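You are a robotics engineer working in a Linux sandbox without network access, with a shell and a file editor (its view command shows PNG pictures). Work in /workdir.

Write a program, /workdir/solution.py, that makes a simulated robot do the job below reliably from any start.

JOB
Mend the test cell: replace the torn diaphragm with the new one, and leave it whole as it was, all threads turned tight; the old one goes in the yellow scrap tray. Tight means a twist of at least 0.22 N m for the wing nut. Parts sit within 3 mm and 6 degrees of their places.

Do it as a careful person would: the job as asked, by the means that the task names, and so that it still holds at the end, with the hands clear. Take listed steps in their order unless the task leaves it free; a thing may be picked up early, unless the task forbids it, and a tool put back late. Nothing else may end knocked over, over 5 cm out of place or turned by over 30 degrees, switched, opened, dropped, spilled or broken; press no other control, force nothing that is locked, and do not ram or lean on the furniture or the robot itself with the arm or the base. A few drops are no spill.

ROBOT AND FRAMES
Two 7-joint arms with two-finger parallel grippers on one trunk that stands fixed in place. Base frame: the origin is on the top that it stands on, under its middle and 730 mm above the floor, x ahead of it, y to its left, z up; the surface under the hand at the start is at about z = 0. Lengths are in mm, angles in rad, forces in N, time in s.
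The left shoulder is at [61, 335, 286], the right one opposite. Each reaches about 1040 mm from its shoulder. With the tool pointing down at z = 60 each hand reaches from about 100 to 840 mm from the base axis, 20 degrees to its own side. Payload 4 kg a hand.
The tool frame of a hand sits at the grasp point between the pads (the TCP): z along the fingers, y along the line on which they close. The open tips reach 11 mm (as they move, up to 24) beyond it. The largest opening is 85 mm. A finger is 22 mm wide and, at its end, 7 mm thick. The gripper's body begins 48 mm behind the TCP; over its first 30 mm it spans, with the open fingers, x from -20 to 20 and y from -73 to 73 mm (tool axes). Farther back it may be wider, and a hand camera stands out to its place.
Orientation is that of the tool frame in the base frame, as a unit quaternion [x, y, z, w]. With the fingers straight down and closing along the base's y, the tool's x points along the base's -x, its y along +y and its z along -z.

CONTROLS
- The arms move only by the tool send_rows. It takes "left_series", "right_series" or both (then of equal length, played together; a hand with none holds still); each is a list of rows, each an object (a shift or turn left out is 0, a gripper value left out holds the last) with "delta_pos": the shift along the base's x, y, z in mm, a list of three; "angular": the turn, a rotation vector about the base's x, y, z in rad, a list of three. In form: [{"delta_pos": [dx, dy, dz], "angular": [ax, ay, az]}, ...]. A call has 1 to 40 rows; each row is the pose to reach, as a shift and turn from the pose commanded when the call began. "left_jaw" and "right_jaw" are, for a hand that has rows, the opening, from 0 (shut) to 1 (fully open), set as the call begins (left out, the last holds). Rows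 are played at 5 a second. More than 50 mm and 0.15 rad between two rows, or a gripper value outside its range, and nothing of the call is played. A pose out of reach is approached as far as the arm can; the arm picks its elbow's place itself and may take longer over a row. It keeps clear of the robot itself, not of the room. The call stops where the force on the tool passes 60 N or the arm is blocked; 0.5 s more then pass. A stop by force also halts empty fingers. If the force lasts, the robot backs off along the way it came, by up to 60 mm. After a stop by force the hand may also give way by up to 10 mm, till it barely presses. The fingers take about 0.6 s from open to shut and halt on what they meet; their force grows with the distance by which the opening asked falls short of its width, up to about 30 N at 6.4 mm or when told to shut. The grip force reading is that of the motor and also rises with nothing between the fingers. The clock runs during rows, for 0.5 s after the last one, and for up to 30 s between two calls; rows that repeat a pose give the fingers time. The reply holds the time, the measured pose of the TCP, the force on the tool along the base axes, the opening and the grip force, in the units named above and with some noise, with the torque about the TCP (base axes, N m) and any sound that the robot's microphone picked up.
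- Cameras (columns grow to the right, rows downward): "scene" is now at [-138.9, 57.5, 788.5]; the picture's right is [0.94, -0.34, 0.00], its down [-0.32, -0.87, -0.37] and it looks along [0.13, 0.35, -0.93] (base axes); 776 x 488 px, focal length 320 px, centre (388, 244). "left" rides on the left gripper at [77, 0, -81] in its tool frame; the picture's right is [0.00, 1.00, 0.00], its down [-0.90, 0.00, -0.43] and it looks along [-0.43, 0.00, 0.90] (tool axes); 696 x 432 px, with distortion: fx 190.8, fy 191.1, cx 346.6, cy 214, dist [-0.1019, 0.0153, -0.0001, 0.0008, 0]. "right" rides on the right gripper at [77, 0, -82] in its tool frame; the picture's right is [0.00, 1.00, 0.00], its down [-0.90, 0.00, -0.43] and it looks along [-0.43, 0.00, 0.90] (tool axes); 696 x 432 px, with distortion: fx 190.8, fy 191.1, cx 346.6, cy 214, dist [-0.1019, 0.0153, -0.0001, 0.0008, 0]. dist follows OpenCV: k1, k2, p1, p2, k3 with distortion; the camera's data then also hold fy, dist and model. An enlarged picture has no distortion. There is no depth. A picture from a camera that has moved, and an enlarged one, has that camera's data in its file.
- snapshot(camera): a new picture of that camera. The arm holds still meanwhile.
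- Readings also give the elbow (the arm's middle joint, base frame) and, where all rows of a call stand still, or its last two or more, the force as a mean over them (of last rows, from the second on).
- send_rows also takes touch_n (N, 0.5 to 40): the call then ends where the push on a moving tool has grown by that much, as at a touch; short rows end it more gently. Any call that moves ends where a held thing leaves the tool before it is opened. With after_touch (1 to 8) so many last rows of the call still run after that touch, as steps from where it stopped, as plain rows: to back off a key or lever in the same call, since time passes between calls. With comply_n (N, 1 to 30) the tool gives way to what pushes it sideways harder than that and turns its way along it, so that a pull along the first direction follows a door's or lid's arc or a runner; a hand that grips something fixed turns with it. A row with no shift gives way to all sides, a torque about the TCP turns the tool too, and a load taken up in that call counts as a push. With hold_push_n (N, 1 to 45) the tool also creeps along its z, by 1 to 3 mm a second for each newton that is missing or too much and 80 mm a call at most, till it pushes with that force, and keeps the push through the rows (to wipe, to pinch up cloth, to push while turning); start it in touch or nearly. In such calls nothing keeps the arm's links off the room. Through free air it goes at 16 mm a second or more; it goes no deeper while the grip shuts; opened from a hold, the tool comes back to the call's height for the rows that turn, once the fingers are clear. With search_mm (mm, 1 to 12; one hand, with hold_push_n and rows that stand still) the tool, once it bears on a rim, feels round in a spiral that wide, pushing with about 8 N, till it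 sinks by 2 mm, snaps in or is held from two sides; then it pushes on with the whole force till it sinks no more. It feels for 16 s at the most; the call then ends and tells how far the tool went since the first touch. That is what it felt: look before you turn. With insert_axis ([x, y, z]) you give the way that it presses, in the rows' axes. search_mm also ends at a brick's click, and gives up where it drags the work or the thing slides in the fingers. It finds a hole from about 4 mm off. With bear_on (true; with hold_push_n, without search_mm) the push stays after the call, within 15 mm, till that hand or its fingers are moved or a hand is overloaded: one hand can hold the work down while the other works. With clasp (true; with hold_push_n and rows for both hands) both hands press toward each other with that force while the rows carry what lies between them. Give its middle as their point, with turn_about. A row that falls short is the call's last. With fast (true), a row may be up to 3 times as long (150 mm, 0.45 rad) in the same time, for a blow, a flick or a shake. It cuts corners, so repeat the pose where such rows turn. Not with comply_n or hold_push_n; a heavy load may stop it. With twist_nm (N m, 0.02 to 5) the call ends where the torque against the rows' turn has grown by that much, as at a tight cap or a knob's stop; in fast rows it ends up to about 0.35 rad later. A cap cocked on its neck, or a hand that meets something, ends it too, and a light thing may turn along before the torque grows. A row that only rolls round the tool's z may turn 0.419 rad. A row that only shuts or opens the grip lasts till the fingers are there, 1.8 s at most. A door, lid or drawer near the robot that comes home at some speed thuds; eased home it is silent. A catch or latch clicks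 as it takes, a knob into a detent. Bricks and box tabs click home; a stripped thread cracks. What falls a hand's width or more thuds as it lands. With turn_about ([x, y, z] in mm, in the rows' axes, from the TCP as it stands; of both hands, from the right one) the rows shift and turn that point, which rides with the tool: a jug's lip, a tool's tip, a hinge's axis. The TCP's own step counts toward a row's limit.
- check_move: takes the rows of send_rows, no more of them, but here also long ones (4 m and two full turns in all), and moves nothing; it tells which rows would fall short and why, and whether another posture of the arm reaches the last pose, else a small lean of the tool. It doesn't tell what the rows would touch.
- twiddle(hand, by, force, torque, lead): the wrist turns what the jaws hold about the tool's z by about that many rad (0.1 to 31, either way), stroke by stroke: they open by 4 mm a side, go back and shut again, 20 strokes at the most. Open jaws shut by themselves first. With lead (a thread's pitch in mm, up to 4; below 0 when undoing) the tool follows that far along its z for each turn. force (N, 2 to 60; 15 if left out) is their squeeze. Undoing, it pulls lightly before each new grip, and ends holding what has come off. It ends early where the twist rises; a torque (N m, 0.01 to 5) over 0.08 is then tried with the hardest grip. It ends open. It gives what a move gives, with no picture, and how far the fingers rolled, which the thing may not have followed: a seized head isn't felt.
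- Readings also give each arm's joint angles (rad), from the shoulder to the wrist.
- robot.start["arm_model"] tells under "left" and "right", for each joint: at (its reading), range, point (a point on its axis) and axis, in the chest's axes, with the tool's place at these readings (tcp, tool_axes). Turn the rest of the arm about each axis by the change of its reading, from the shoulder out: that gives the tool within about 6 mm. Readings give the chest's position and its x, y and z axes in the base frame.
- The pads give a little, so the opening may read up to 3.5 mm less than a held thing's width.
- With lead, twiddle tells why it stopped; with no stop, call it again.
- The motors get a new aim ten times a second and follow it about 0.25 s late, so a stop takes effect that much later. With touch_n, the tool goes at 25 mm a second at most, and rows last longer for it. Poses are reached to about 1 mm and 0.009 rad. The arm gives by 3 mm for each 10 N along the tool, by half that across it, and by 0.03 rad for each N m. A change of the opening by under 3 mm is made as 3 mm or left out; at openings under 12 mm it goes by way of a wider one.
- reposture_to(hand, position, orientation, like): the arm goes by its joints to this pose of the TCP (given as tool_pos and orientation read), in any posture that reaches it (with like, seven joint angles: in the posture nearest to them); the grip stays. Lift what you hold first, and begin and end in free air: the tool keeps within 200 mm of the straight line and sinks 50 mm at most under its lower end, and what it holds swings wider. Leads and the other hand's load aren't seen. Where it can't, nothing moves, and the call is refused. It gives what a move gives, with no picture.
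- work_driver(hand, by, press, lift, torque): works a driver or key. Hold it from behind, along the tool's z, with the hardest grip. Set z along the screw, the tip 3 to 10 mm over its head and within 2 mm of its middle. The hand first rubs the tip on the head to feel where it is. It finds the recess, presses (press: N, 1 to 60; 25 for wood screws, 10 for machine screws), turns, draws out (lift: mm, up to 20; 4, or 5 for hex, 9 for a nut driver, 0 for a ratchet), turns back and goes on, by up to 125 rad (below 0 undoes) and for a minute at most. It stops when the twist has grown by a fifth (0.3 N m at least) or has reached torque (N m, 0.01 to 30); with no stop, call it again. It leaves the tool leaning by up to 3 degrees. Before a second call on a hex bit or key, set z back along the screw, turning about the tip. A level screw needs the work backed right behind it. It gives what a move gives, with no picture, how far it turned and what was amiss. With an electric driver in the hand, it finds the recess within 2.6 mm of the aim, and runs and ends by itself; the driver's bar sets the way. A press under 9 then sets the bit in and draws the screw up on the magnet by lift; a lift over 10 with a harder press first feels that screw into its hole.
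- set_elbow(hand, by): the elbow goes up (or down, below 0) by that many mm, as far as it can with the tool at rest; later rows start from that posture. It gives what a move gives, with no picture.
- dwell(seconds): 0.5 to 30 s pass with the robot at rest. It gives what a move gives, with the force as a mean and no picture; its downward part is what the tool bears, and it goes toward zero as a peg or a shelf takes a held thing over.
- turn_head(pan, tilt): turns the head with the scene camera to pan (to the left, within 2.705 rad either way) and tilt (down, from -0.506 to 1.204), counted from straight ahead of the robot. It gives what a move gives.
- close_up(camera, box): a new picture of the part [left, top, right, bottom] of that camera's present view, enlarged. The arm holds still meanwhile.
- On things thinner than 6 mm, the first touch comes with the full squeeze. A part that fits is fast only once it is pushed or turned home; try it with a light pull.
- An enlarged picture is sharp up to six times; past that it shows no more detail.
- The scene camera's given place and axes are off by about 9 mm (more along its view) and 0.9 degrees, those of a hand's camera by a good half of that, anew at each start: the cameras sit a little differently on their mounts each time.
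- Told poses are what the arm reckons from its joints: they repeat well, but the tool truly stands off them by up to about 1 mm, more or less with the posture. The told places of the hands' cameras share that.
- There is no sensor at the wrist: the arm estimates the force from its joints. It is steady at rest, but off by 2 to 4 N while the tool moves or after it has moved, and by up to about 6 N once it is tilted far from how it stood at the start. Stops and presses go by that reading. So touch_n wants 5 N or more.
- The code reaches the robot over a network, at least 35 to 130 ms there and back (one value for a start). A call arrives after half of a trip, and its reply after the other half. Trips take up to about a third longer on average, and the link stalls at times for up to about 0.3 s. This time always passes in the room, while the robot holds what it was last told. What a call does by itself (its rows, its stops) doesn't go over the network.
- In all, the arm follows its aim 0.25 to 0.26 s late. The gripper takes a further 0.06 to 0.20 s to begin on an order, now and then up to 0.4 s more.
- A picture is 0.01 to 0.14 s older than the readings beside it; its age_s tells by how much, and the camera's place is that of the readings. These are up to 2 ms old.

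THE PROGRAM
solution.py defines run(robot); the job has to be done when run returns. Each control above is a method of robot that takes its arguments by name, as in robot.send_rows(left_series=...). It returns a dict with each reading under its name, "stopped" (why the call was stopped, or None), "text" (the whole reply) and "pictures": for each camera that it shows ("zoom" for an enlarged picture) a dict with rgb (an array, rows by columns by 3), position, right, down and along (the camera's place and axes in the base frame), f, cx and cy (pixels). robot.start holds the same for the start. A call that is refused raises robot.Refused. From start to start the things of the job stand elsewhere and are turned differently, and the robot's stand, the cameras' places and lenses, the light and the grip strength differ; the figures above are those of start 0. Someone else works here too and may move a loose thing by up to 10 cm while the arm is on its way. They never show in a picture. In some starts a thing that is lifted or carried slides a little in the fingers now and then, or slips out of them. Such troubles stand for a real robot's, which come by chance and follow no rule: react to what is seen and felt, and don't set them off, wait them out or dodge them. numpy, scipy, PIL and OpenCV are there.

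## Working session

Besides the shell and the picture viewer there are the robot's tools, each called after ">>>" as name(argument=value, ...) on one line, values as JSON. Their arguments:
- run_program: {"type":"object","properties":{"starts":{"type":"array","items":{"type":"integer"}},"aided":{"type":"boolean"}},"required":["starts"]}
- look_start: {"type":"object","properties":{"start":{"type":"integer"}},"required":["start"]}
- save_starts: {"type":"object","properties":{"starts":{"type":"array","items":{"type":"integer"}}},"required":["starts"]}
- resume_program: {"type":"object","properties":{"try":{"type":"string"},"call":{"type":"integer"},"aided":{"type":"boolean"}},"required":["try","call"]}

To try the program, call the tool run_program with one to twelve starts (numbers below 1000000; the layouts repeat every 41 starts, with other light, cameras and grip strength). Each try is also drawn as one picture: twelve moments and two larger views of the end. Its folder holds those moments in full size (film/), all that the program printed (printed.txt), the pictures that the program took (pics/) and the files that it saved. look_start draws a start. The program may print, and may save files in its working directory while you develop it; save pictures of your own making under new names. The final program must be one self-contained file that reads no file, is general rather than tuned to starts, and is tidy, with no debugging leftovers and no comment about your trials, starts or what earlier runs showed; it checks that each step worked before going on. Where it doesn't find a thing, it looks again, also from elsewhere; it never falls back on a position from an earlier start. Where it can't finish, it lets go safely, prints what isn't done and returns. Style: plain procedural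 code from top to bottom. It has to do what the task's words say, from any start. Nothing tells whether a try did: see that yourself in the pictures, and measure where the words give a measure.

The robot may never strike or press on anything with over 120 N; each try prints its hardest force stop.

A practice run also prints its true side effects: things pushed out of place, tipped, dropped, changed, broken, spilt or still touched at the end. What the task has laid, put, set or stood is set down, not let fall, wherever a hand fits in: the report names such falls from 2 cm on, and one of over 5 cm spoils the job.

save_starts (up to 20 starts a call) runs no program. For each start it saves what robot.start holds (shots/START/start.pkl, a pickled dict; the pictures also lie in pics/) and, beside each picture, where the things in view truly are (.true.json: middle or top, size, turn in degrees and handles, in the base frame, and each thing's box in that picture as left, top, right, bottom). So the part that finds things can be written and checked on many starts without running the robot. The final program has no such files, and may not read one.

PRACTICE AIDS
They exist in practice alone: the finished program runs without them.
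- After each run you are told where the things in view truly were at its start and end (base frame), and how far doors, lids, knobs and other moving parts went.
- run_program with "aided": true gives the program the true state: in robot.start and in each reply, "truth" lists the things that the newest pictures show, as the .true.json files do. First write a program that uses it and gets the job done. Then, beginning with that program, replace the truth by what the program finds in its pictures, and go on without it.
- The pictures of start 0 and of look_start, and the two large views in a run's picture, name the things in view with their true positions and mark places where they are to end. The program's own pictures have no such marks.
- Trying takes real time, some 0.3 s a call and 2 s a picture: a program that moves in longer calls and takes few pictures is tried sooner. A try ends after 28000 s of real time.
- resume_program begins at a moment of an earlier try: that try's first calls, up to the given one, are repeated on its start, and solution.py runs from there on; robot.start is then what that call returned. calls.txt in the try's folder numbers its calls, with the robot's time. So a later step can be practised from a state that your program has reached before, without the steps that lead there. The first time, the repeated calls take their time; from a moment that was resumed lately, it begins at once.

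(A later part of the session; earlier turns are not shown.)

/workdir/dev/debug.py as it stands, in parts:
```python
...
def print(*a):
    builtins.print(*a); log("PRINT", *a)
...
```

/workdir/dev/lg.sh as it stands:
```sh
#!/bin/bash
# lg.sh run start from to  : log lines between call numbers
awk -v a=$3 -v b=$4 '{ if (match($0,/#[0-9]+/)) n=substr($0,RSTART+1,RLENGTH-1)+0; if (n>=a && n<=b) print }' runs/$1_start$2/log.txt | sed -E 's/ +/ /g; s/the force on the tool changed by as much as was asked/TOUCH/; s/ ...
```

```bash
cd /workdir; ls runs/016_start39 | grep -v pkl; ls runs/016_start39/*.pkl | tail -3; python3 - <<'E'
import pickle,glob
f=sorted(glob.glob('runs/016_start39/s*.pkl'))
for g in (f[0],f[-1]):
    s=pickle.load(open(g,'rb'))
    print(g)
    for t in s['truth']:
        print({k:v for k,v in t.items() if k not in('box','boxes')})
E
dev/lg.sh 016 39 973 990 180; dev/lg.sh 016 39 817 835 180; tail -5 runs/016_start39/printed.txt
```

```text
calls.txt
film
film.png
log.txt
pics
printed.txt
solution.py
runs/016_start39/s0968_locate.pkl
runs/016_start39/s0979_locate.pkl
runs/016_start39/s0980_clear_away.pkl
runs/016_start39/s0037_reach_nut.pkl
{'name': 'new diaphragm', 'centre': [258.0, -544.0, 10.0], 'size': [55.0, 55.0, 19.0], 'yaw': -113.0, 'tilt': 0, 'foot_top_z': [0.0, 19.0]}
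{'name': 'clamp ring', 'centre': [339.0, -481.0, 46.0], 'size': [56.0, 56.0, 14.0], 'yaw': -45.0, 'tilt': 0, 'foot_top_z': [39.0, 53.0]}
{'name': 'cell cover', 'centre': [339.0, -481.0, 72.0], 'size': [166.0, 58.0, 38.0], 'yaw': -45.0, 'tilt': 0, 'foot_top_z': [53.0, 91.0]}
{'name': 'wing nut', 'centre': [291.0, -433.0, 75.0], 'size': [38.0, 19.0, 28.0], 'yaw': -45.0, 'tilt': 0, 'foot_top_z': [61.0, 89.0]}
{'name': 'wing nut', 'centre': [387.0, -529.0, 75.0], 'size': [38.0, 19.0, 28.0], 'yaw': -45.0, 'tilt': 0, 'foot_top_z': [61.0, 89.0]}
{'name': 'yellow scrap tray', 'top': [216.0, -315.0, 4.0], 'size': [124.0, 104.0], 'yaw': -45.0}
{'name': 'scrap tray', 'centre': [216.0, -315.0, 14.0], 'size': [130.0, 110.0, 28.0], 'yaw': -45.0, 'tilt': 0, 'foot_top_z': [0.0, 28.0]}
{'name': 'leaflet', 'centre': [415.0, -206.0, 133.0], 'size': [420.0, 193.0, 265.0], 'yaw': -47.0, 'tilt': 0, 'foot_top_z': [0.0, 265.0]}
runs/016_start39/s0980_clear_away.pkl
{'name': 'new diaphragm', 'centre': [339.0, -480.0, 46.0], 'size': [55.0, 55.0, 19.0], 'yaw': -84.0, 'tilt': 0, 'foot_top_z': [36.0, 55.0]}
{'name': 'clamp ring', 'centre': [340.0, -481.0, 46.0], 'size': [56.0, 56.0, 14.0], 'yaw': -47.0, 'tilt': 0, 'foot_top_z': [39.0, 53.0]}
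{'name': 'cell cover', 'centre': [339.0, -481.0, 72.0], 'size': [166.0, 58.0, 38.0], 'yaw': -46.0, 'tilt': 0, 'foot_top_z': [52.0, 91.0]}
{'name': 'wing nut', 'centre': [291.0, -433.0, 76.0], 'size': [38.0, 19.0, 28.0], 'yaw': -97.0, 'tilt': 0, 'foot_top_z': [61.0, 90.0]}
{'name': 'wing nut', 'centre': [388.0, -529.0, 74.0], 'size': [38.0, 19.0, 28.0], 'yaw': -123.0, 'tilt': 0, 'foot_top_z': [60.0, 88.0]}
{'name': 'yellow scrap tray', 'top': [216.0, -315.0, 4.0], 'size': [124.0, 104.0], 'yaw': -45.0}
{'name': 'scrap tray', 'centre': [216.0, -315.0, 14.0], 'size': [130.0, 110.0, 28.0], 'yaw': -45.0, 'tilt': 0, 'foot_top_z': [0.0, 28.0]}
{'name': 'leaflet', 'centre': [415.0, -206.0, 133.0], 'size': [420.0, 193.0, 265.0], 'yaw': -47.0, 'tilt': 0, 'foot_top_z': [0.0, 265.0]}
{'name': 'blanking plug', 'centre': [655.0, -763.0, 12.0], 'size': [34.0, 34.0, 24.0], 'yaw': -56.0, 'tilt': 0, 'foot_top_z': [0.0, 24.0]}
{'name': 'stud cap', 'centre': [608.0, -809.0, 12.0], 'size': [20.0, 20.0, 24.0], 'yaw': -43.0, 'tilt': 0, 'foot_top_z': [0.0, 24.0]}
{'name': 'stud cap', 'centre': [561.0, -855.0, 12.0], 'size': [20.0, 20.0, 24.0], 'yaw': -35.0, 'tilt': 0, 'foot_top_z': [0.0, 24.0]}
{'name': 'cable grommet', 'centre': [515.0, -901.0, 15.0], 'size': [30.0, 30.0, 29.0], 'yaw': -37.0, 'tilt': 0, 'foot_top_z': [0.0, 29.0]}
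{'name': 'gaiter', 'centre': [702.0, -812.0, 18.0], 'size': [32.0, 32.0, 35.0], 'yaw': -47.0, 'tilt': 0, 'foot_top_z': [0.0, 35.0]}
{'name': 'square bung', 'centre': [656.0, -857.0, 9.0], 'size': [27.0, 27.0, 18.0], 'yaw': -35.0, 'tilt': 0, 'foot_top_z': [0.0, 18.0]}
{'name': 'square bung', 'centre': [749.0, -762.0, 9.0], 'size': [27.0, 27.0, 18.0], 'yaw': -51.0, 'tilt': 0, 'foot_top_z': [0.0, 18.0]}
 #973 send1 t1204 [ 387.6 -529.6 120.5] az-122.6 F [-2.5, 0.2, 0.6] Tz 0.0 o 36.4 e663 j3 0.43 j7 -1.31 
 #974 send1 t1205 [ 387.8 -529.6 120.8] az-122.5 F [-2.3, 0.2, 0.7] Tz 0.0 o 36.4 e663 j3 0.43 j7 -1.31 
 #975 send5 t1207 [ 387.7 -530.2 100.1] az-122.5 F [-1.0, -0.4, 0.9] Tz -0.03 o 36.4 e655 j3 0.41 j7 -1.28 {'touch_n': 12} 
 < reach_nut ['second wing nut'] #975 False cpu 0.8
 > run_down ['second wing nut'] #975
 #976 send4 t1209 [ 387.4 -529.7 99.5] az-123.8 F [-2.4, -1.3, 2.3] Tz 0.54 o 8.4 e655 j3 0.41 j7 -1.30 {'twist_nm': 0.45} STOP 4 : the torque grew by the amount asked
 > feels_tight ['second wing nut'] #976
 #977 send2 t1210 [ 387.4 -529.6 99.5] az-125.5 F [-2.5, -2.2, 1.2] Tz 0.63 o 9.2 e654 j3 0.42 j7 -1.32 
 < feels_tight ['second wing nut'] #977 True cpu 0.0
 < run_down ['second wing nut'] #977 False {'second wing nut': (60.9896797933942), 'first wing nut': (61.20332361483996)} cpu 0.0
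 #978 send3 t1211 [ 387.5 -529.9 99.6] az-126.8 F [-1.8, -1.4, 1.3] Tz -0.1 o 35.6 e654 j3 0.43 j7 -1.34 
 #979 send1 t1212 [ 387.5 -529.4 141.7] az-126.8 F [-1.8, 0.6, 1.0] Tz -0.09 o 35.6 e670 j3 0.48 j7 -1.40 
 < locate ['second wing nut'] #980 True q [0.62, 0.52, 0.5] at [ 386.99 -529.68 61. ] err [-1.01 -0.68 1. ] yaw -123.7 true -123.0 tilt 0/0.0 cpu 0.6
 PRINT The test cell is mended and the torn diaphragm lies in the tray.
 > clear_away [] #980
 #981 send3 t1214 [ 387.2 -529.4 141.7] az-126.8 F [-1.8, 0.6, 0.9] Tz -0.09 o 55.6 e670 j3 0.48 j7 -1.40 
 #982 send2 t1215 [ 387.1 -529.8 220. ] az-126.8 F [-1.0, 0.7, 0.4] Tz -0.05 o 55.6 e689 j3 0.53 j7 -1.48 
 < clear_away [] #982 False cpu 0.0
 #817 send7 t914 [ 292.1 -432.2 106.3] az45.6 F [-1.6, 1.3, 2.5] Tz -0.11 o 8.0 e666 j3 -1.04 j7 0.47 {'touch_n': 6} STOP 6 : TOUCH; the commanded pose now lies on the row's line, 
 < lower_onto ['first wing nut'] #817 True cpu 0.0
 < bring ['first wing nut', 'on_stud'] #817 [ 291.11 -433.31 68. ] checks 1 cpu 0.3
 #818 send8 t917 [ 291.1 -433.2 105.8] az-134.6 F [-6.4, -3.7, 5.4] Tz -0.17 o 8.0 e686 j3 0.75 j7 -1.50 {'twist_nm': 0.5} 
 #819 send3 t918 [ 291.1 -433.2 105.8] az-134.7 F [-3.5, -3.1, -8.7] Tz -0.16 o 8.0 e686 j3 0.75 j7 -1.50 
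 #820 send1 t919 [ 291.1 -433.2 105.8] az-134.7 F [-6.8, -2.4, 4.7] Tz -0.17 o 8.0 e686 j3 0.75 j7 -1.50 
 < comes_off [] #820 False cpu 0.0
 < start_thread ['first wing nut'] #820 False checks 3 cpu 1.0
 > run_down ['first wing nut'] #820
 #821 send10 t923 [ 292.5 -432. 103.5] az46.2 F [-2.3, 1.2, 1.4] Tz -0.12 o 46.0 e622 j3 -1.32 j7 0.16 
 #822 send1 t924 [ 291.5 -433.6 105.7] az45.2 F [-1.4, 0.0, 1.2] Tz -0.11 o 46.0 e624 j3 -1.33 j7 0.16 
 #823 send11 t928 [ 291.9 -432.5 105.1] az-134.4 F [-0.2, -0.2, 1.8] Tz -0.18 o 8.0 e691 j3 0.42 j7 -1.70 {'twist_nm': 0.45} 
 #824 send10 t931 [ 290.4 -434.7 105.4] az46.2 F [-1.6, 0.5, 1.6] Tz -0.19 o 46.0 e611 j3 -1.38 j7 0.12 
 #825 send1 t932 [ 290.5 -433. 104.1] az45.5 F [-0.7, 0.2, 1.3] Tz -0.16 o 46.0 e612 j3 -1.37 j7 0.10 
 #826 send11 t936 [ 291.6 -432.6 103.6] az-134.3 F [-2.9, 0.3, 2.0] Tz -0.12 o 8.0 e691 j3 0.38 j7 -1.72 {'twist_nm': 0.45} 
 #827 send10 t940 [ 291. -434.1 104. ] az46.1 F [-1.1, 1.3, 0.7] Tz -0.1 o 46.0 e592 j3 -1.44 j7 0.06 
 #828 send11 t944 [ 291.9 -432.1 103.6] az-134.8 F [4.1, 4.9, 1.9] Tz 0.0 o 8.0 e692 j3 0.32 j7 -1.76 {'twist_nm': 0.45} 
 #829 send10 t948 [ 290. -434.8 103.6] az45.6 F [-1.7, 1.5, 2.3] Tz -0.19 o 46.0 e592 j3 -1.44 j7 0.05 
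 #830 send1 t949 [ 290.9 -432.8 103. ] az45.4 F [-1.6, 0.8, 1.1] Tz -0.14 o 46.0 e593 j3 -1.43 j7 0.04 
 #831 send11 t953 [ 291.7 -432.8 102.6] az-134.6 F [0.4, 3.4, 0.2] Tz -0.11 o 8.0 e691 j3 0.29 j7 -1.77 {'twist_nm': 0.45} 
 #832 send10 t956 [ 290.5 -433.9 103.5] az45.6 F [-1.0, 0.0, -0.5] Tz -0.05 o 46.0 e616 j3 -1.35 j7 0.13 
 #833 send11 t960 [ 292.6 -431.9 102.8] az-134.4 F [3.1, 5.7, 1.5] Tz -0.09 o 8.0 e690 j3 0.46 j7 -1.67 {'twist_nm': 0.45} 
 #834 send10 t964 [ 289.3 -435.5 101.6] az46.2 F [-1.2, -0.3, -0.5] Tz -0.14 o 46.0 e595 j3 -1.42 j7 0.07 
 #835 send1 t965 [ 290.1 -432.6 102.1] az45.5 F [-1.4, 0.0, 0.1] Tz -0.12 o 46.0 e597 j3 -1.41 j7 0.05 
The test cell is mended and the torn diaphragm lies in the tray.
```

```bash
cd /workdir; dev/lg.sh 016 39 38 100 150 | grep -v "send1 \|send10" | head -70
```

```text
 < stroke_start ['first wing nut'] #38 -2.3402136365289814 checks 1 cpu 0.0
 #39 send16 t51 [ 296.3 -437.7 153.1] az-58.7 F [-0.9, 0.8, 1.2] Tz -0.02 o 36.4 e697 j3 1.07 j7 -0.24 
 #40 send2 t52 [ 291.2 -433.7 142.4] az-44.5 F [0.6, 0.2, -0.5] Tz -0.04 o 36.4 e697 j3 0.99 j7 -0.02 
 < locate ['first wing nut'] #41 True q [0.62, 0.44, 0.5] at [ 291.88 -432.53 61. ] err [ 0.88 0.47 -0. ] yaw -44.9 true -45.0 tilt 0/0.0 cpu 0.8
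 #47 send5 t59 [ 291. -434. 98.9] az-44.9 F [-1.5, 0.7, 1.3] Tz 0.12 o 36.4 e680 j3 0.85 j7 0.25 {'touch_n': 12} 
 < reach_nut ['first wing nut'] #47 False checks 1 cpu 0.9
 #48 send7 t61 [ 291.9 -432.6 99.4] az45.9 F [0.1, 1.4, 2.2] Tz -0.06 o 8.0 e689 j3 -0.33 j7 0.99 
 #50 send11 t69 [ 293. -431.5 100.8] az46.3 F [2.8, 9.4, -0.2] Tz -0.12 o 8.0 e624 j3 -1.29 j7 0.15 
 #53 send11 t77 [ 292.5 -432.1 100.1] az45.9 F [2.6, 4.8, 0.9] Tz -0.06 o 8.0 e589 j3 -1.43 j7 0.02 
 #56 send11 t86 [ 292.4 -432. 100.5] az46.3 F [0.8, 6.9, 2.3] Tz -0.12 o 8.0 e623 j3 -1.29 j7 0.15 
 #59 send11 t95 [ 291.9 -432.5 101.6] az46.2 F [-0.1, 5.0, -0.3] Tz -0.2 o 8.0 e605 j3 -1.38 j7 0.07 
 #61 send11 t103 [ 292.5 -431.8 102.6] az46.7 F [0.9, 6.6, 0.2] Tz -0.08 o 8.0 e614 j3 -1.34 j7 0.13 
 #64 send11 t112 [ 292.1 -432.7 103.2] az46.5 F [-4.9, 6.8, 0.1] Tz -0.22 o 8.0 e608 j3 -1.37 j7 0.11 
 #67 send11 t121 [ 292. -432.5 103.1] az46.2 F [-3.7, 4.6, 1.6] Tz -0.09 o 8.0 e621 j3 -1.31 j7 0.15 
 #69 send11 t129 [ 292.6 -431.9 104.6] az46.5 F [-1.1, 9.8, 0.3] Tz -0.16 o 8.0 e592 j3 -1.44 j7 0.04 
 #72 send11 t138 [ 291.9 -432.5 105.1] az46.2 F [-2.2, 2.8, 2.1] Tz 0.05 o 8.0 e605 j3 -1.40 j7 0.08 
 #73 send3 t139 [ 291.9 -432.5 105.1] az46.2 F [0.7, 2.2, -10.9] Tz 0.07 o 8.0 e605 j3 -1.40 j7 0.09 
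 < comes_off [] #74 False cpu 0.0
 #76 send11 t148 [ 292.5 -432. 105.5] az46.7 F [1.0, 7.7, 0.0] Tz -0.08 o 8.0 e616 j3 -1.36 j7 0.13 
 #77 send3 t150 [ 292.5 -432.1 105.5] az46.7 F [2.5, 8.2, -12.2] Tz -0.04 o 8.0 e615 j3 -1.36 j7 0.13 
 < comes_off [] #78 False cpu 0.0
 #81 send11 t159 [ 292.2 -432.5 105.9] az46.3 F [-1.3, 9.5, 0.5] Tz -0.07 o 8.0 e590 j3 -1.45 j7 0.04 
 #82 send3 t160 [ 292.2 -432.5 105.9] az46.3 F [1.1, 9.0, -12.2] Tz -0.06 o 8.0 e590 j3 -1.45 j7 0.05 
 < comes_off [] #83 False cpu 0.0
 #86 send11 t170 [ 291.8 -432.9 107. ] az46.7 F [-0.7, 3.2, 1.2] Tz -0.22 o 8.0 e627 j3 -1.32 j7 0.19 
 #87 send3 t171 [ 290.9 -433.7 110.7] az46.3 F [-3.4, 0.6, 1.4] Tz -0.2 o 8.0 e628 j3 -1.33 j7 0.20 
 < comes_off [] #87 True cpu 0.0
 < unscrew ['first wing nut'] #88 False checks 1 cpu 1.1
 > carry ['first wing nut', 'parking'] #88
 > bring ['first wing nut', 'parking'] #88
 #90 send12 t176 [ 353.9 -382.8 142. ] az-44.8 F [-2.5, 1.3, -0.4] Tz -0.13 o 8.0 e678 j3 -0.90 j7 -1.08 
 < look_in_hand ['first wing nut'] #91 True q [0.4, 0.46, 0.45] at [-2.12 0.12 38.9 ] err [-0.67 0.5 -0.9 ] yaw -44.0 true -45.0 tilt 0/1.0 cpu 0.3
 > lower_onto ['first wing nut'] #91
 #92 send4 t178 [ 354.2 -383. 42.1] az-44.7 F [-1.3, 0.9, 2.3] Tz 0.02 o 8.0 e639 j3 -0.53 j7 -1.44 
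 #96 send6 t182 [ 354.9 -383.4 38.2] az-44.8 F [-1.9, 1.2, 2.3] Tz -0.01 o 8.0 e636 j3 -0.51 j7 -1.44 {'touch_n': 6} STOP 6 : TOUCH; the commanded pos
 < lower_onto ['first wing nut'] #96 True cpu 0.0
 < bring ['first wing nut', 'parking'] #96 [ 353.29 -382.33 0. ] checks 1 cpu 1.5
 > release ['first wing nut'] #96
 #97 send3 t183 [ 354.9 -383.5 38.2] az-44.8 F [-1.7, 1.1, 1.7] Tz -0.01 o 36.0 e636 j3 -0.51 j7 -1.44 
 #98 send3 t184 [ 354.9 -384.7 142.2] az-44.8 F [-1.2, 2.1, -1.5] Tz -0.11 o 36.0 e680 j3 -0.89 j7 -1.08 
 < locate ['first wing nut'] #99 True q [0.61, 0.52, 0.44] at [ 354.92 -383.85 0. ] err [-0.08 -0.85 0. ] yaw -43.7 true -45.0 tilt 0/0.0 cpu 1.1
 < release ['first wing nut'] #99 True cpu 1.1
 < carry ['first wing nut', 'parking'] #99 False checks 1 cpu 2.6
 > unscrew ['second wing nut'] #99
 > reach_nut ['second wing nut'] #99
 < stroke_start ['second wing nut'] #100 -2.4665801874852296 checks 1 cpu 0.0
```

```bash
cd /workdir; for s in 0 1 2 3 4 7 10 12 15 17 23 39; do echo "== $s $(grep -c '#' runs/016_start$s/log.txt) $(grep PRINT runs/016_start$s/log.txt | cut -c1-110 | tr '\n' '|')"; grep -n "60 N\|passed\|blocked" runs/016_start$s/log.txt | cut -c1-260 | head -4; done; cat dev/mock.py
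```

```text
== 0 23  PRINT Stopped: the hand can't turn the first wing nut. Not done: open the cell; put the torn diaphragm in the| PRINT The hand could not be cleared away: 1.0023529411764707 is not a number from 0 to 1.|
== 1 127  PRINT Stopped: the first wing nut could not be set in place. Not done: open the cell; put the torn diaphragm |
== 2 176  PRINT Stopped: the first wing nut could not be set in place. Not done: open the cell; put the torn diaphragm |
== 3 141     PRINT The first wing nut has slipped out of the fingers.| PRINT Stopped: the first wing nut was not found within reach. Not done: open the cell; put the torn diaphragm|
== 4 883  PRINT Stopped: the jaws missed the wings of the second wing nut. Not done: tighten the wing nuts.|    PRINT The second wing nut has slipped out of the fingers.|
== 7 351  PRINT Stopped: the second wing nut could not be set in place. Not done: open the cell; put the torn diaphragm|
319:       #290 send5 t451 [ 262.8 -514.8   35.3] az-150.2 F [-0.2, 1.3, 1.6] Tz -0.02 o 7.9 e642 j3 -0.35 j7 -2.72  stops so far: 1, the hardest at 60 N stopped in row 5 (right hand): the force on the tool passed its limit at 60 N (the readings are from after
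321:      #291 send3 t452 [ 263.2 -514.   149.9] az-150.2 F [-1.1, 1.6, -1.4] Tz 0.02 o 7.9 e693 j3 -0.69 j7 -2.32  stops so far: 1, the hardest at 60 N
348:    #292 send39 t475 [ 262.7 -514.9   92. ] az-150.2 F [0.6, 0.8, 0.7] Tz -0.01 o 7.9 e673 j3 -0.54 j7 -2.51 {'touch_n': 8} stops so far: 1, the hardest at 60 N
349:    #293 send39 t483 [ 263.3 -514.7   35.2] az-150.2 F [-0.5, 2.3, 5.7] Tz 0.11 o 7.9 e645 j3 -0.29 j7 -2.67 {'touch_n': 8} stops so far: 1, the hardest at 60 N
== 10 161  PRINT Stopped: the first wing nut could not be set in place. Not done: open the cell; put the torn diaphragm |
123:       #122 send5 t218 [333.1 233.3  35.3] az60.1 F [0.2, 0.1, 1.3] Tz 0.06 o 7.9 e487 j3 0.41 j7 0.15  stops so far: 1, the hardest at 60 N stopped in row 5 (right hand): the force on the tool passed its limit at 60 N (the readings are from after the st
125:      #123 send3 t220 [333.3 232.7 149.7] az60.0 F [0.1, 0.1, 0.7] Tz 0.06 o 7.9 e532 j3 0.41 j7 0.10  stops so far: 1, the hardest at 60 N
158:    #124 send39 t252 [332.8 232.8  92.3] az60.0 F [1.0, -0.3, -0.7] Tz -0.02 o 7.9 e513 j3 0.41 j7 0.13 {'touch_n': 8} stops so far: 1, the hardest at 60 N
159:    #125 send39 t261 [333.7 233.1  35.4] az60.0 F [0.9, -0.7, 2.0] Tz 0.17 o 7.9 e488 j3 0.39 j7 0.14 {'touch_n': 8} stops so far: 1, the hardest at 60 N
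== 12 175  PRINT Stopped: the second wing nut could not be set in place. Not done: open the cell; put the torn diaphragm|
== 15 448  PRINT Stopped: the torn diaphragm could not be set in place. Not done: put the torn diaphragm in the tray; fi|
== 17 174  PRINT Stopped: the second wing nut could not be set in place. Not done: open the cell; put the torn diaphragm|
== 23 221  PRINT Stopped: the cover could not be set in place. Not done: open the cell; put the torn diaphragm in the tr|
== 39 1113  PRINT The test cell is mended and the torn diaphragm lies in the tray.|
exec(open('/workdir/dev/off.py').read())
C=pickle.load(open('/tmp/cal.pkl','rb'))
class Mock:
    class Refused(Exception): pass
    def __init__(s,st): s.start=st; s.T=None; s.o=85; s.az=0; s.n=0; s.c=0; s.rows=0
    def rep(s,stop=None):
        j7=s.az-bearing(s.T[:3,3]-(60,-330,0))
        return {'right_tool_pos':s.T[:3,3].tolist(),'right_orientation':Rotation.from_matrix(s.T[:3,:3]).as_quat().tolist(),'right_opening':s.o,'right_joint angles':[0]*6+[j7],'right_elbow':[0,0,600],'right_ft_torque':[0,0,1],'stopped':stop}
    def send_rows(s,right_series,right_jaw=None,**k):
        assert len(right_series)<=40; s.n+=1; s.rows+=len(right_series)
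        r=right_series[-1]; a=np.array(r.get('angular',[0,0,0.])); s.T=s.T.copy()
        s.T[:3,:3]=Rotation.from_rotvec(a).as_matrix()@s.T[:3,:3]; s.T[:3,3]+=r['delta_pos']; s.az+=a[2]
        if right_jaw is not None: s.o=max(right_jaw*85,PARTS[cur[0]]['width'] if right_jaw==0 else 0)
        if k.get('touch_n') in(6,10): s.T[2,3]+=5; return s.rep('t')
        if k.get('twist_nm') and JOB['things'][cur[0]]['pose'][2,3]<61.3: return s.rep('t')
        return s.rep()
    def check_move(s,right_series):
        assert len(right_series)<=40; s.c+=1
        for r in right_series:
            T=s.T.copy(); T[:3,:3]=Rotation.from_rotvec(r['angular']).as_matrix()@T[:3,:3]; T[:3,3]+=r['delta_pos']
            if not 240<apart(apply(T,-310*UP),(60,-330))<720 or apart(apply(T,-150*UP),(60,330))<130: return {'right hand would fall short':1}
        return {}
cur=[None]
def locate(job,name,reach=0): cur[0]=name; return True
def look_in_hand(job,name): return True
def comes_off(job): return JOB['things'][cur[0]]['pose'][2,3]>68.1
def check_tray(job): pass
ims=[]
for s in [int(x) for x in sys.argv[1:]] or (2,3,4,7,10,11,12,15,16,17,35,39):
    p,m=C[s]; t0=time.time()
    D=[pickle.load(open(f'/workdir/runs/013_start{s}/over{i}.pkl','rb')) for i in range(2)]
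    vs=[view_of(x['pictures']['right'],m) for x in D]
    for v,x in zip(vs,D):
        T=np.eye(4); T[:3,3],T[:3,:3]=x['tool'][:2]; v['fingers']=[(fingers(85),T)]
    R=Mock(pickle.load(open(f'/workdir/shots/{s}/start.pkl','rb'))); R.T=T; R.az=yaw_of(T)
    def find_cell(job):
        global JOB; JOB=job; job['readings'].update(R.rep())
    measure_cell=lambda job,g:(p,vs)
    _st=scrap_torn; snap={}
    def scrap_torn(job):
        snap.update({k:dict(v) for k,v in job['things'].items()}); _st(job)
    run(R); scrap_torn=_st
    print(s,R.n,R.c,R.rows,round(time.time()-t0,1))
    job=JOB; places=job['places']
    c,sh=colours_on_map(vs[1],places,0); c0,sh0=colours_on_map(vs[0],places,0)
    im=np.where(sh[...,None],np.exp(c)-15,np.exp(c0)-15).clip(0,255)
    im[job['ground']>0]=im[job['ground']>0]*.6+[0,0,90]
    for n,t in (snap or job['things']).items():
        if n not in('cell','tray'):
            for so in t['solids']: im[footprint(places,so,t['pose'])>0]=(255,0,0) if 'dia' in n else (0,160+10*len(n)%90,0)
    ims.append(np.ascontiguousarray(im.astype(np.uint8)[::-1,::-1][50:-50,50:-50]))
sheet(ims,4,1.0)
```

```bash
cd /workdir; tail -42 runs/016_start4/log.txt | sed -E 's/ +/ /g' | cut -c1-170; echo; grep -n "torn" runs/016_start15/log.txt | sed -E 's/ +/ /g'| cut -c1-170 | head -30
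```

```text
 #748 send2 t1031 [148.9 48.6 60.2] az-28.8 F [-0.4, 1.5, 0.7] Tz -0.07 o 36.0 e605 j3 0.84 j7 -1.07 
 #749 send1 t1032 [147.1 49.3 59.1] az-28.8 F [0.1, 1.1, 0.9] Tz -0.1 o 36.0 e604 j3 0.83 j7 -1.07 
 #750 send1 t1033 [148. 49.3 60.7] az-28.8 F [1.8, 2.3, -1.1] Tz -0.11 o 36.0 e604 j3 0.84 j7 -1.09 
 #751 send1 t1034 [147.4 48.7 60.2] az-28.8 F [0.1, 0.6, -1.8] Tz -0.05 o 36.0 e605 j3 0.83 j7 -1.07 
 #752 send5 t1036 [148.5 49.2 37.5] az-28.7 F [0.1, 1.8, 1.0] Tz -0.03 o 36.0 e591 j3 0.80 j7 -1.01 {'touch_n': 12} 
 #753 send1 t1036 [147.8 48.5 38.2] az-28.8 F [-0.2, 1.2, -1.1] Tz -0.08 o 36.0 e590 j3 0.81 j7 -1.02 
 #754 send1 t1037 [148. 50. 38.1] az-28.7 F [-1.1, 1.6, 1.1] Tz -0.08 o 36.0 e591 j3 0.80 j7 -1.01 
 #755 send1 t1038 [148.4 49. 38.4] az-28.7 F [0.1, 1.6, 0.0] Tz -0.14 o 36.0 e591 j3 0.81 j7 -1.02 
 #756 send3 t1040 [148.3 48.9 38.2] az-28.7 F [0.1, 1.5, -0.1] Tz -0.14 o 8.1 e590 j3 0.81 j7 -1.02 
 #757 send3 t1041 [147.7 48.6 142.2] az-28.7 F [-0.8, 0.7, -0.3] Tz -0.26 o 8.1 e641 j3 1.00 j7 -1.24 
 < pick ['second wing nut', 'on_stud'] #757 True checks 2 cpu 1.1
 > bring ['second wing nut', 'on_stud'] #757
 #759 send16 t1045 [185.9 156.8 141.6] az91.8 F [-0.7, 0.9, 0.4] Tz -0.12 o 8.1 e624 j3 0.38 j7 0.52 
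 #760 send7 t1047 [201.8 203.9 142.4] az144.9 F [0.5, 0.8, 0.3] Tz -0.06 o 8.1 e603 j3 0.14 j7 1.30 
 < look_in_hand ['second wing nut'] #761 True q [0.31, 0.43, 0.5] at [-3.37 -0.14 46.58] err [ 3.44 -3.01 -9.2 ] yaw 144.7 true 145.0 tilt 0/0.5 checks 0 cpu 0.3
 > lower_onto ['second wing nut'] #761
 #762 send1 t1049 [199.2 206.2 119.8] az145.4 F [1.1, -0.2, -0.8] Tz 0.03 o 8.1 e593 j3 0.13 j7 1.30 
 #763 send1 t1049 [200.5 206.7 119.5] az144.8 F [-0.2, 0.9, 0.4] Tz -0.07 o 8.1 e593 j3 0.13 j7 1.29 
 #764 send1 t1050 [199.9 205.1 119.4] az144.8 F [1.7, 0.2, 0.9] Tz -0.11 o 8.1 e594 j3 0.13 j7 1.29 
 #765 send1 t1051 [199.6 206.2 119.4] az145.4 F [1.1, 1.1, 1.1] Tz -0.13 o 8.1 e593 j3 0.13 j7 1.30 
 #766 send7 t1053 [199.6 207. 109.9] az145.4 F [-1.6, 1.9, 1.4] Tz -0.1 o 8.1 e589 j3 0.13 j7 1.30 {'touch_n': 6} 
 < lower_onto ['second wing nut'] #766 True checks 0 cpu 0.0
 < bring ['second wing nut', 'on_stud'] #766 [202.6 203.92 68. ] checks 1 cpu 0.4
 #767 send8 t1056 [199.9 206.5 107.3] az-35.0 F [0.1, 1.0, 0.5] Tz -0.07 o 8.1 e529 j3 0.99 j7 -1.35 {'twist_nm': 0.5} 
 #768 send3 t1058 [199.8 206.4 111.9] az-34.9 F [0.5, 1.7, -0.9] Tz -0.04 o 8.1 e531 j3 1.00 j7 -1.35 
 < comes_off [] #768 True checks 0 cpu 0.0
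 #769 send5 t1060 [199.9 206.8 106.9] az-34.9 F [-0.1, 1.4, 0.7] Tz -0.11 o 8.1 e529 j3 0.99 j7 -1.35 {'touch_n': 6} stopped in row 5 (right hand): the force on the tool 
 #770 send10 t1064 [201.7 203. 106.3] az144.9 F [0.8, 1.5, 1.6] Tz -0.12 o 45.9 e467 j3 -1.27 j7 0.50 
 #771 send11 t1068 [202.4 202.6 103.6] az-34.8 F [-0.2, 0.7, -0.5] Tz -0.28 o 0.0 e530 j3 0.99 j7 -1.33 {'twist_nm': 0.5} 
 PRINT Stopped: the jaws missed the wings of the second wing nut. Not done: tighten the wing nuts.
 > clear_away [] #771
 > park_held [] #771
 > bring ['second wing nut', 'parking'] #771
 #773 send1 t1070 [203.1 202.5 143. ] az-34.8 F [0.1, 1.1, -0.6] Tz -0.12 o 0.0 e547 j3 1.01 j7 -1.36 
 #774 send9 t1073 [256.7 143.8 141.6] az30.0 F [0.5, 1.2, 0.8] Tz -0.12 o 0.0 e597 j3 0.77 j7 -0.20 
 #775 set_0 t1075 [256.6 144. 141.8] az30.0 F [0.6, -0.2, -0.6] Tz -0.21 o 0.0 e622 j3 0.26 j7 -0.50 
 PRINT The second wing nut has slipped out of the fingers.
 < bring ['second wing nut', 'parking'] #775 False checks 1 cpu 1.1
 < park_held [] #775 False checks 1 cpu 1.1
 #776 send3 t1077 [256.6 143.9 141.8] az30.0 F [0.7, -0.2, -0.7] Tz -0.2 o 20.1 e622 j3 0.26 j7 -0.50 
 #777 send2 t1078 [256.3 143.4 219.9] az30.0 F [-0.1, 0.1, -1.5] Tz -0.15 o 20.1 e643 j3 0.26 j7 -0.53 
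 < clear_away [] #777 False checks 1 cpu 1.1

337: > carry ['torn diaphragm', 'in_tray'] #294
338: > pick ['torn diaphragm', 'in_tray'] #294
339: < plan_taking ['torn diaphragm'] #322 (np.float64(0.7827453567477423), np.float64(0.13962634015954636)) checks 28 cpu 0.2
342: < locate ['torn diaphragm'] #325 True q [0.51, 0.2, 0.16] at [227.45 224.32 36. ] err [ 0.45 -0.68 -0.5 ] yaw 44.8 true -133.0 tilt 0/0.0 checks 0 cpu 0.1
353: < pick ['torn diaphragm', 'in_tray'] #335 True checks 28 cpu 0.4
354: > bring ['torn diaphragm', 'in_tray'] #335
357: < look_in_hand ['torn diaphragm'] #339 True q [0.33, 0.49, 0.49] at [-0.8 0.39 30.67] err [ 1.31 -0.08 1.91] yaw 30.0 true -148.0 tilt 1/3.5 checks 0 cpu 0.4
358: > lower_onto ['torn diaphragm'] #339
409: < lower_onto ['torn diaphragm'] #389 False checks 0 cpu 0.2
411: < bring ['torn diaphragm', 'in_tray'] #415 False checks 26 cpu 0.8
413: > bring ['torn diaphragm', 'parking'] #415
414: < bring ['torn diaphragm', 'parking'] #440 False checks 25 cpu 0.5
416: > bring ['torn diaphragm', 'in_tray'] #440
417: < bring ['torn diaphragm', 'in_tray'] #465 False checks 25 cpu 0.1
419: > bring ['torn diaphragm', 'parking'] #465
420: < bring ['torn diaphragm', 'parking'] #490 False checks 25 cpu 0.4
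422: > bring ['torn diaphragm', 'in_tray'] #490
423: < bring ['torn diaphragm', 'in_tray'] #515 False checks 25 cpu 0.1
425: > bring ['torn diaphragm', 'parking'] #515
426: < bring ['torn diaphragm', 'parking'] #540 False checks 25 cpu 0.4
428: > bring ['torn diaphragm', 'in_tray'] #540
429: < bring ['torn diaphragm', 'in_tray'] #565 False checks 25 cpu 0.1
431: > bring ['torn diaphragm', 'parking'] #565
432: < bring ['torn diaphragm', 'parking'] #590 False checks 25 cpu 0.4
434: > bring ['torn diaphragm', 'in_tray'] #590
435: < bring ['torn diaphragm', 'in_tray'] #615 False checks 25 cpu 0.2
437: > bring ['torn diaphragm', 'parking'] #615
438: < bring ['torn diaphragm', 'parking'] #640 False checks 25 cpu 0.4
440: PRINT Stopped: the torn diaphragm could not be set in place. Not done: put the torn diaphragm in the tray; fit the new diaphragm; put the cell together; tighten the 
443: > bring ['torn diaphragm', 'parking'] #640
```

```bash
cd /workdir; dev/lg.sh 016 15 335 350 170; dev/lg.sh 016 15 385 392 170; grep survey runs/016_start15/log.txt | cut -c1-300; python3 - <<'E'
import pickle,glob
import numpy as np
for s in range(41):
    try: st=pickle.load(open(f'shots/{s}/start.pkl','rb'))
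    except Exception as e: continue
    import json
    T=[]
    for f in glob.glob(f'shots/{s}/pics/*.true.json'):
        d=json.load(open(f)); T+= d if isinstance(d,list) else d.get('things',[])
    def g(n):
        for t in T:
            if t['name']==n: return np.array(t['centre'][:2]),t['yaw']
        return None,None
    b=np.array(st['arm_model']['right']['point'][0][:2])
    c,y=g('cell cover'); tr,_=g('scrap tray'); nd,_=g('new diaphragm')
    r=lambda p: None if p is None else int(np.linalg.norm(p-b))
    print(s,c,y,'r',r(c),'tray',tr,r(tr),'new',nd,r(nd))
E
```

```text
 #335 send2 t469 [225. 222.5 117.3] az45.1 F [1.0, 1.4, -1.3] Tz -0.06 o 11.5 e600 j3 -0.14 j7 -0.68 
 < pick ['torn diaphragm', 'in_tray'] #335 True checks 28 cpu 0.4
 > bring ['torn diaphragm', 'in_tray'] #335
 #337 send5 t472 [391.9 347.6 117. ] az30.2 F [-1.1, -0.3, -0.6] Tz -0.01 o 11.5 e400 j3 -0.07 j7 -0.63 
 #338 set_0 t472 [391.5 347.8 116.9] az30.2 F [-1.4, -0.5, -0.6] Tz 0.02 o 11.5 e400 j3 -0.07 j7 -0.63 
 < look_in_hand ['torn diaphragm'] #339 True q [0.33, 0.49, 0.49] at [-0.8 0.39 30.67] err [ 1.31 -0.08 1.91] yaw 30.0 true -148.0 tilt 1/3.5 cpu 0.4
 > lower_onto ['torn diaphragm'] #339
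 #340 send2 t475 [390.7 346.1 61.9] az29.7 F [-0.6, 0.7, 1.3] Tz 0.06 o 11.5 e341 j3 0.06 j7 -0.61 
 #341 send1 t476 [390.7 346.2 62.3] az29.7 F [-0.6, 0.8, 1.2] Tz 0.06 o 11.5 e341 j3 0.06 j7 -0.61 
 #342 send1 t477 [390.9 346. 62.1] az30.2 F [-1.5, 0.4, 1.2] Tz 0.01 o 11.5 e341 j3 0.05 j7 -0.60 
 #343 send1 t478 [390.9 346.1 62.3] az30.2 F [-1.5, 0.3, 0.9] Tz 0.02 o 11.5 e341 j3 0.05 j7 -0.60 
 #344 send22 t483 [391.3 347.1 37. ] az30.2 F [-1.2, 0.9, 2.3] Tz 0.09 o 11.5 e354 j3 0.06 j7 -0.60 {'touch_n': 6} STOP 22 : TOUCH; the commanded pose now lies on the row
 #345 send5 t484 [391.6 346.6 36.8] az30.1 F [-1.5, -1.1, 9.6] Tz 0.11 o 11.5 e356 j3 0.06 j7 -0.60 {'touch_n': 10} 
 #346 send1 t485 [390.8 346.1 54. ] az30.0 F [-0.5, 0.3, 0.8] Tz -0.06 o 11.5 e338 j3 0.04 j7 -0.61 
 #347 send1 t486 [391.2 345.7 63.7] az30.0 F [-0.6, 0.5, -0.7] Tz -0.01 o 11.5 e342 j3 0.08 j7 -0.61 
 #348 send1 t487 [391.2 345.6 63.5] az30.0 F [-0.6, 0.4, -0.9] Tz -0.03 o 11.5 e342 j3 0.08 j7 -0.61 
 #349 send1 t488 [391.7 346.9 62.5] az30.1 F [-1.0, 0.1, 0.0] Tz 0.0 o 11.5 e343 j3 0.08 j7 -0.60 
 #350 send1 t489 [391.7 347. 62.5] az30.1 F [-0.9, 0.2, 0.1] Tz -0.01 o 11.5 e343 j3 0.08 j7 -0.60 
 #385 send1 t546 [391.6 346.1 62.8] az30.1 F [-1.6, 0.0, 0.5] Tz -0.03 o 11.5 e345 j3 0.22 j7 -0.60 
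 #386 send23 t551 [392. 346.8 36.6] az30.1 F [-1.9, 0.4, 1.3] Tz -0.05 o 11.5 e354 j3 0.22 j7 -0.59 {'touch_n': 6} STOP 23 : TOUCH; the commanded pose now lies on the row
 #387 send5 t553 [392.1 347. 36.5] az30.0 F [-2.1, 0.1, 8.5] Tz -0.07 o 11.5 e360 j3 0.22 j7 -0.58 {'touch_n': 10} 
 #388 send1 t554 [392.1 345.3 54.7] az30.0 F [-0.4, 1.4, 0.5] Tz -0.09 o 11.5 e337 j3 0.22 j7 -0.60 
 #389 send1 t555 [391.3 345.5 58.3] az30.0 F [-1.1, 0.4, 0.5] Tz -0.07 o 11.5 e336 j3 0.22 j7 -0.61 
 < lower_onto ['torn diaphragm'] #389 False cpu 0.2
 #390 send2 t558 [390.1 344.1 96.7] az30.0 F [-0.6, -0.4, 0.6] Tz 0.04 o 11.5 e360 j3 0.34 j7 -0.60 
 > survey [] #0
 < survey [] #38 False {'cell': (array([226.73, 225.85,   0.  ]), 44.8), 'tray': (array([393.23, 348.35,   0.  ]), 45.0), 'new diaphragm': (array([68.73, 76.85,  0.  ]), 0.0)}[ 4.47 -1.91 -1.07] checks 8 cpu 24.2
0 [ 85. 156.] -135.0 r 486 tray [251. 279.] 638 new [  5. 247.] 579
1 [226. 226.] -135.0 r 580 tray [392. 350.] 756 new [81. 86.] 416
2 [226. 226.] -135.0 r 580 tray [392. 350.] 756 new [ 55. 141.] 471
3 [156. 156.] -135.0 r 495 tray [322. 279.] 662 new [284. 144.] 524
4 [156. 156.] -135.0 r 495 tray [322. 279.] 662 new [ 41. 211.] 541
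5 [226. 226.] -135.0 r 580 tray [392. 350.] 756 new [ 36. 215.] 545
6 [156. 156.] -135.0 r 495 tray [322. 279.] 662 new [  9. 142.] 474
7 [ 339. -481.] -45.0 r 317 tray [ 216. -315.] 156 new [ 323. -608.] 382
8 [226. 226.] -135.0 r 580 tray [392. 350.] 756 new [ 85. 103.] 433
9 [226. 226.] -135.0 r 580 tray [392. 350.] 756 new [85. 93.] 423
10 [156. 226.] -135.0 r 564 tray [322. 350.] 728 new [260. 175.] 543
11 [226. 226.] -135.0 r 580 tray [392. 350.] 756 new [132.  73.] 409
12 [156. 226.] -135.0 r 564 tray [322. 350.] 728 new [267. 179.] 549
13 [226. 226.] -135.0 r 580 tray [392. 350.] 756 new [ 36. 136.] 466
14 [226. 226.] -135.0 r 580 tray [392. 350.] 756 new [ 41. 132.] 462
15 [226. 226.] -135.0 r 580 tray [392. 350.] 756 new [68. 78.] 408
16 [ 339. -481.] -45.0 r 317 tray [ 216. -315.] 156 new [ 239. -525.] 264
17 [156. 226.] -135.0 r 564 tray [322. 350.] 728 new [287. 210.] 585
18 [226. 226.] -135.0 r 580 tray [324. 359.] 737 new [ 46. 163.] 493
19 [226. 226.] -135.0 r 580 tray [392. 350.] 756 new [79. 93.] 423
20 [156. 156.] -135.0 r 495 tray [322. 279.] 662 new [  8. 208.] 540
21 [226. 226.] -135.0 r 580 tray [392. 350.] 756 new [133.  71.] 407
22 [226. 226.] -135.0 r 580 tray [392. 350.] 756 new [60. 89.] 419
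23 [156. 226.] -135.0 r 564 tray [322. 350.] 728 new [89. 58.] 389
24 [226. 226.] -135.0 r 580 tray [392. 350.] 756 new [98. 94.] 425
25 [226. 226.] -135.0 r 580 tray [392. 350.] 756 new [ 88. 118.] 448
27 [156. 226.] -135.0 r 564 tray [283. 332.] 698 new [ 22. 121.] 452
28 [226. 226.] -135.0 r 580 tray [392. 350.] 756 new [ 65. 145.] 475
29 [156. 156.] -135.0 r 495 tray [322. 279.] 662 new [ 31. 178.] 508
30 [156. 156.] -135.0 r 495 tray [322. 279.] 662 new [ 65. 213.] 543
31 [226. 226.] -135.0 r 580 tray [392. 350.] 756 new [ 50. 101.] 431
32 [226. 226.] -135.0 r 580 tray [392. 350.] 756 new [77. 87.] 417
33 [226. 226.] -135.0 r 580 tray [392. 350.] 756 new [129.  70.] 405
34 [226. 226.] -135.0 r 580 tray [392. 350.] 756 new [ 46. 217.] 547
35 [191. 262.] -135.0 r 606 tray [357. 385.] 774 new [ 52. 167.] 497
36 [191. 262.] -135.0 r 606 tray [357. 385.] 774 new [277. 227.] 597
37 [156. 156.] -135.0 r 495 tray [322. 279.] 662 new [ 33. 161.] 491
38 [156. 226.] -135.0 r 564 tray [322. 350.] 728 new [ 43. 216.] 546
39 [ 339. -481.] -45.0 r 317 tray [ 216. -315.] 156 new [ 258. -544.] 291
40 [156. 226.] -135.0 r 564 tray [322. 350.] 728 new [  4. 154.] 487
```

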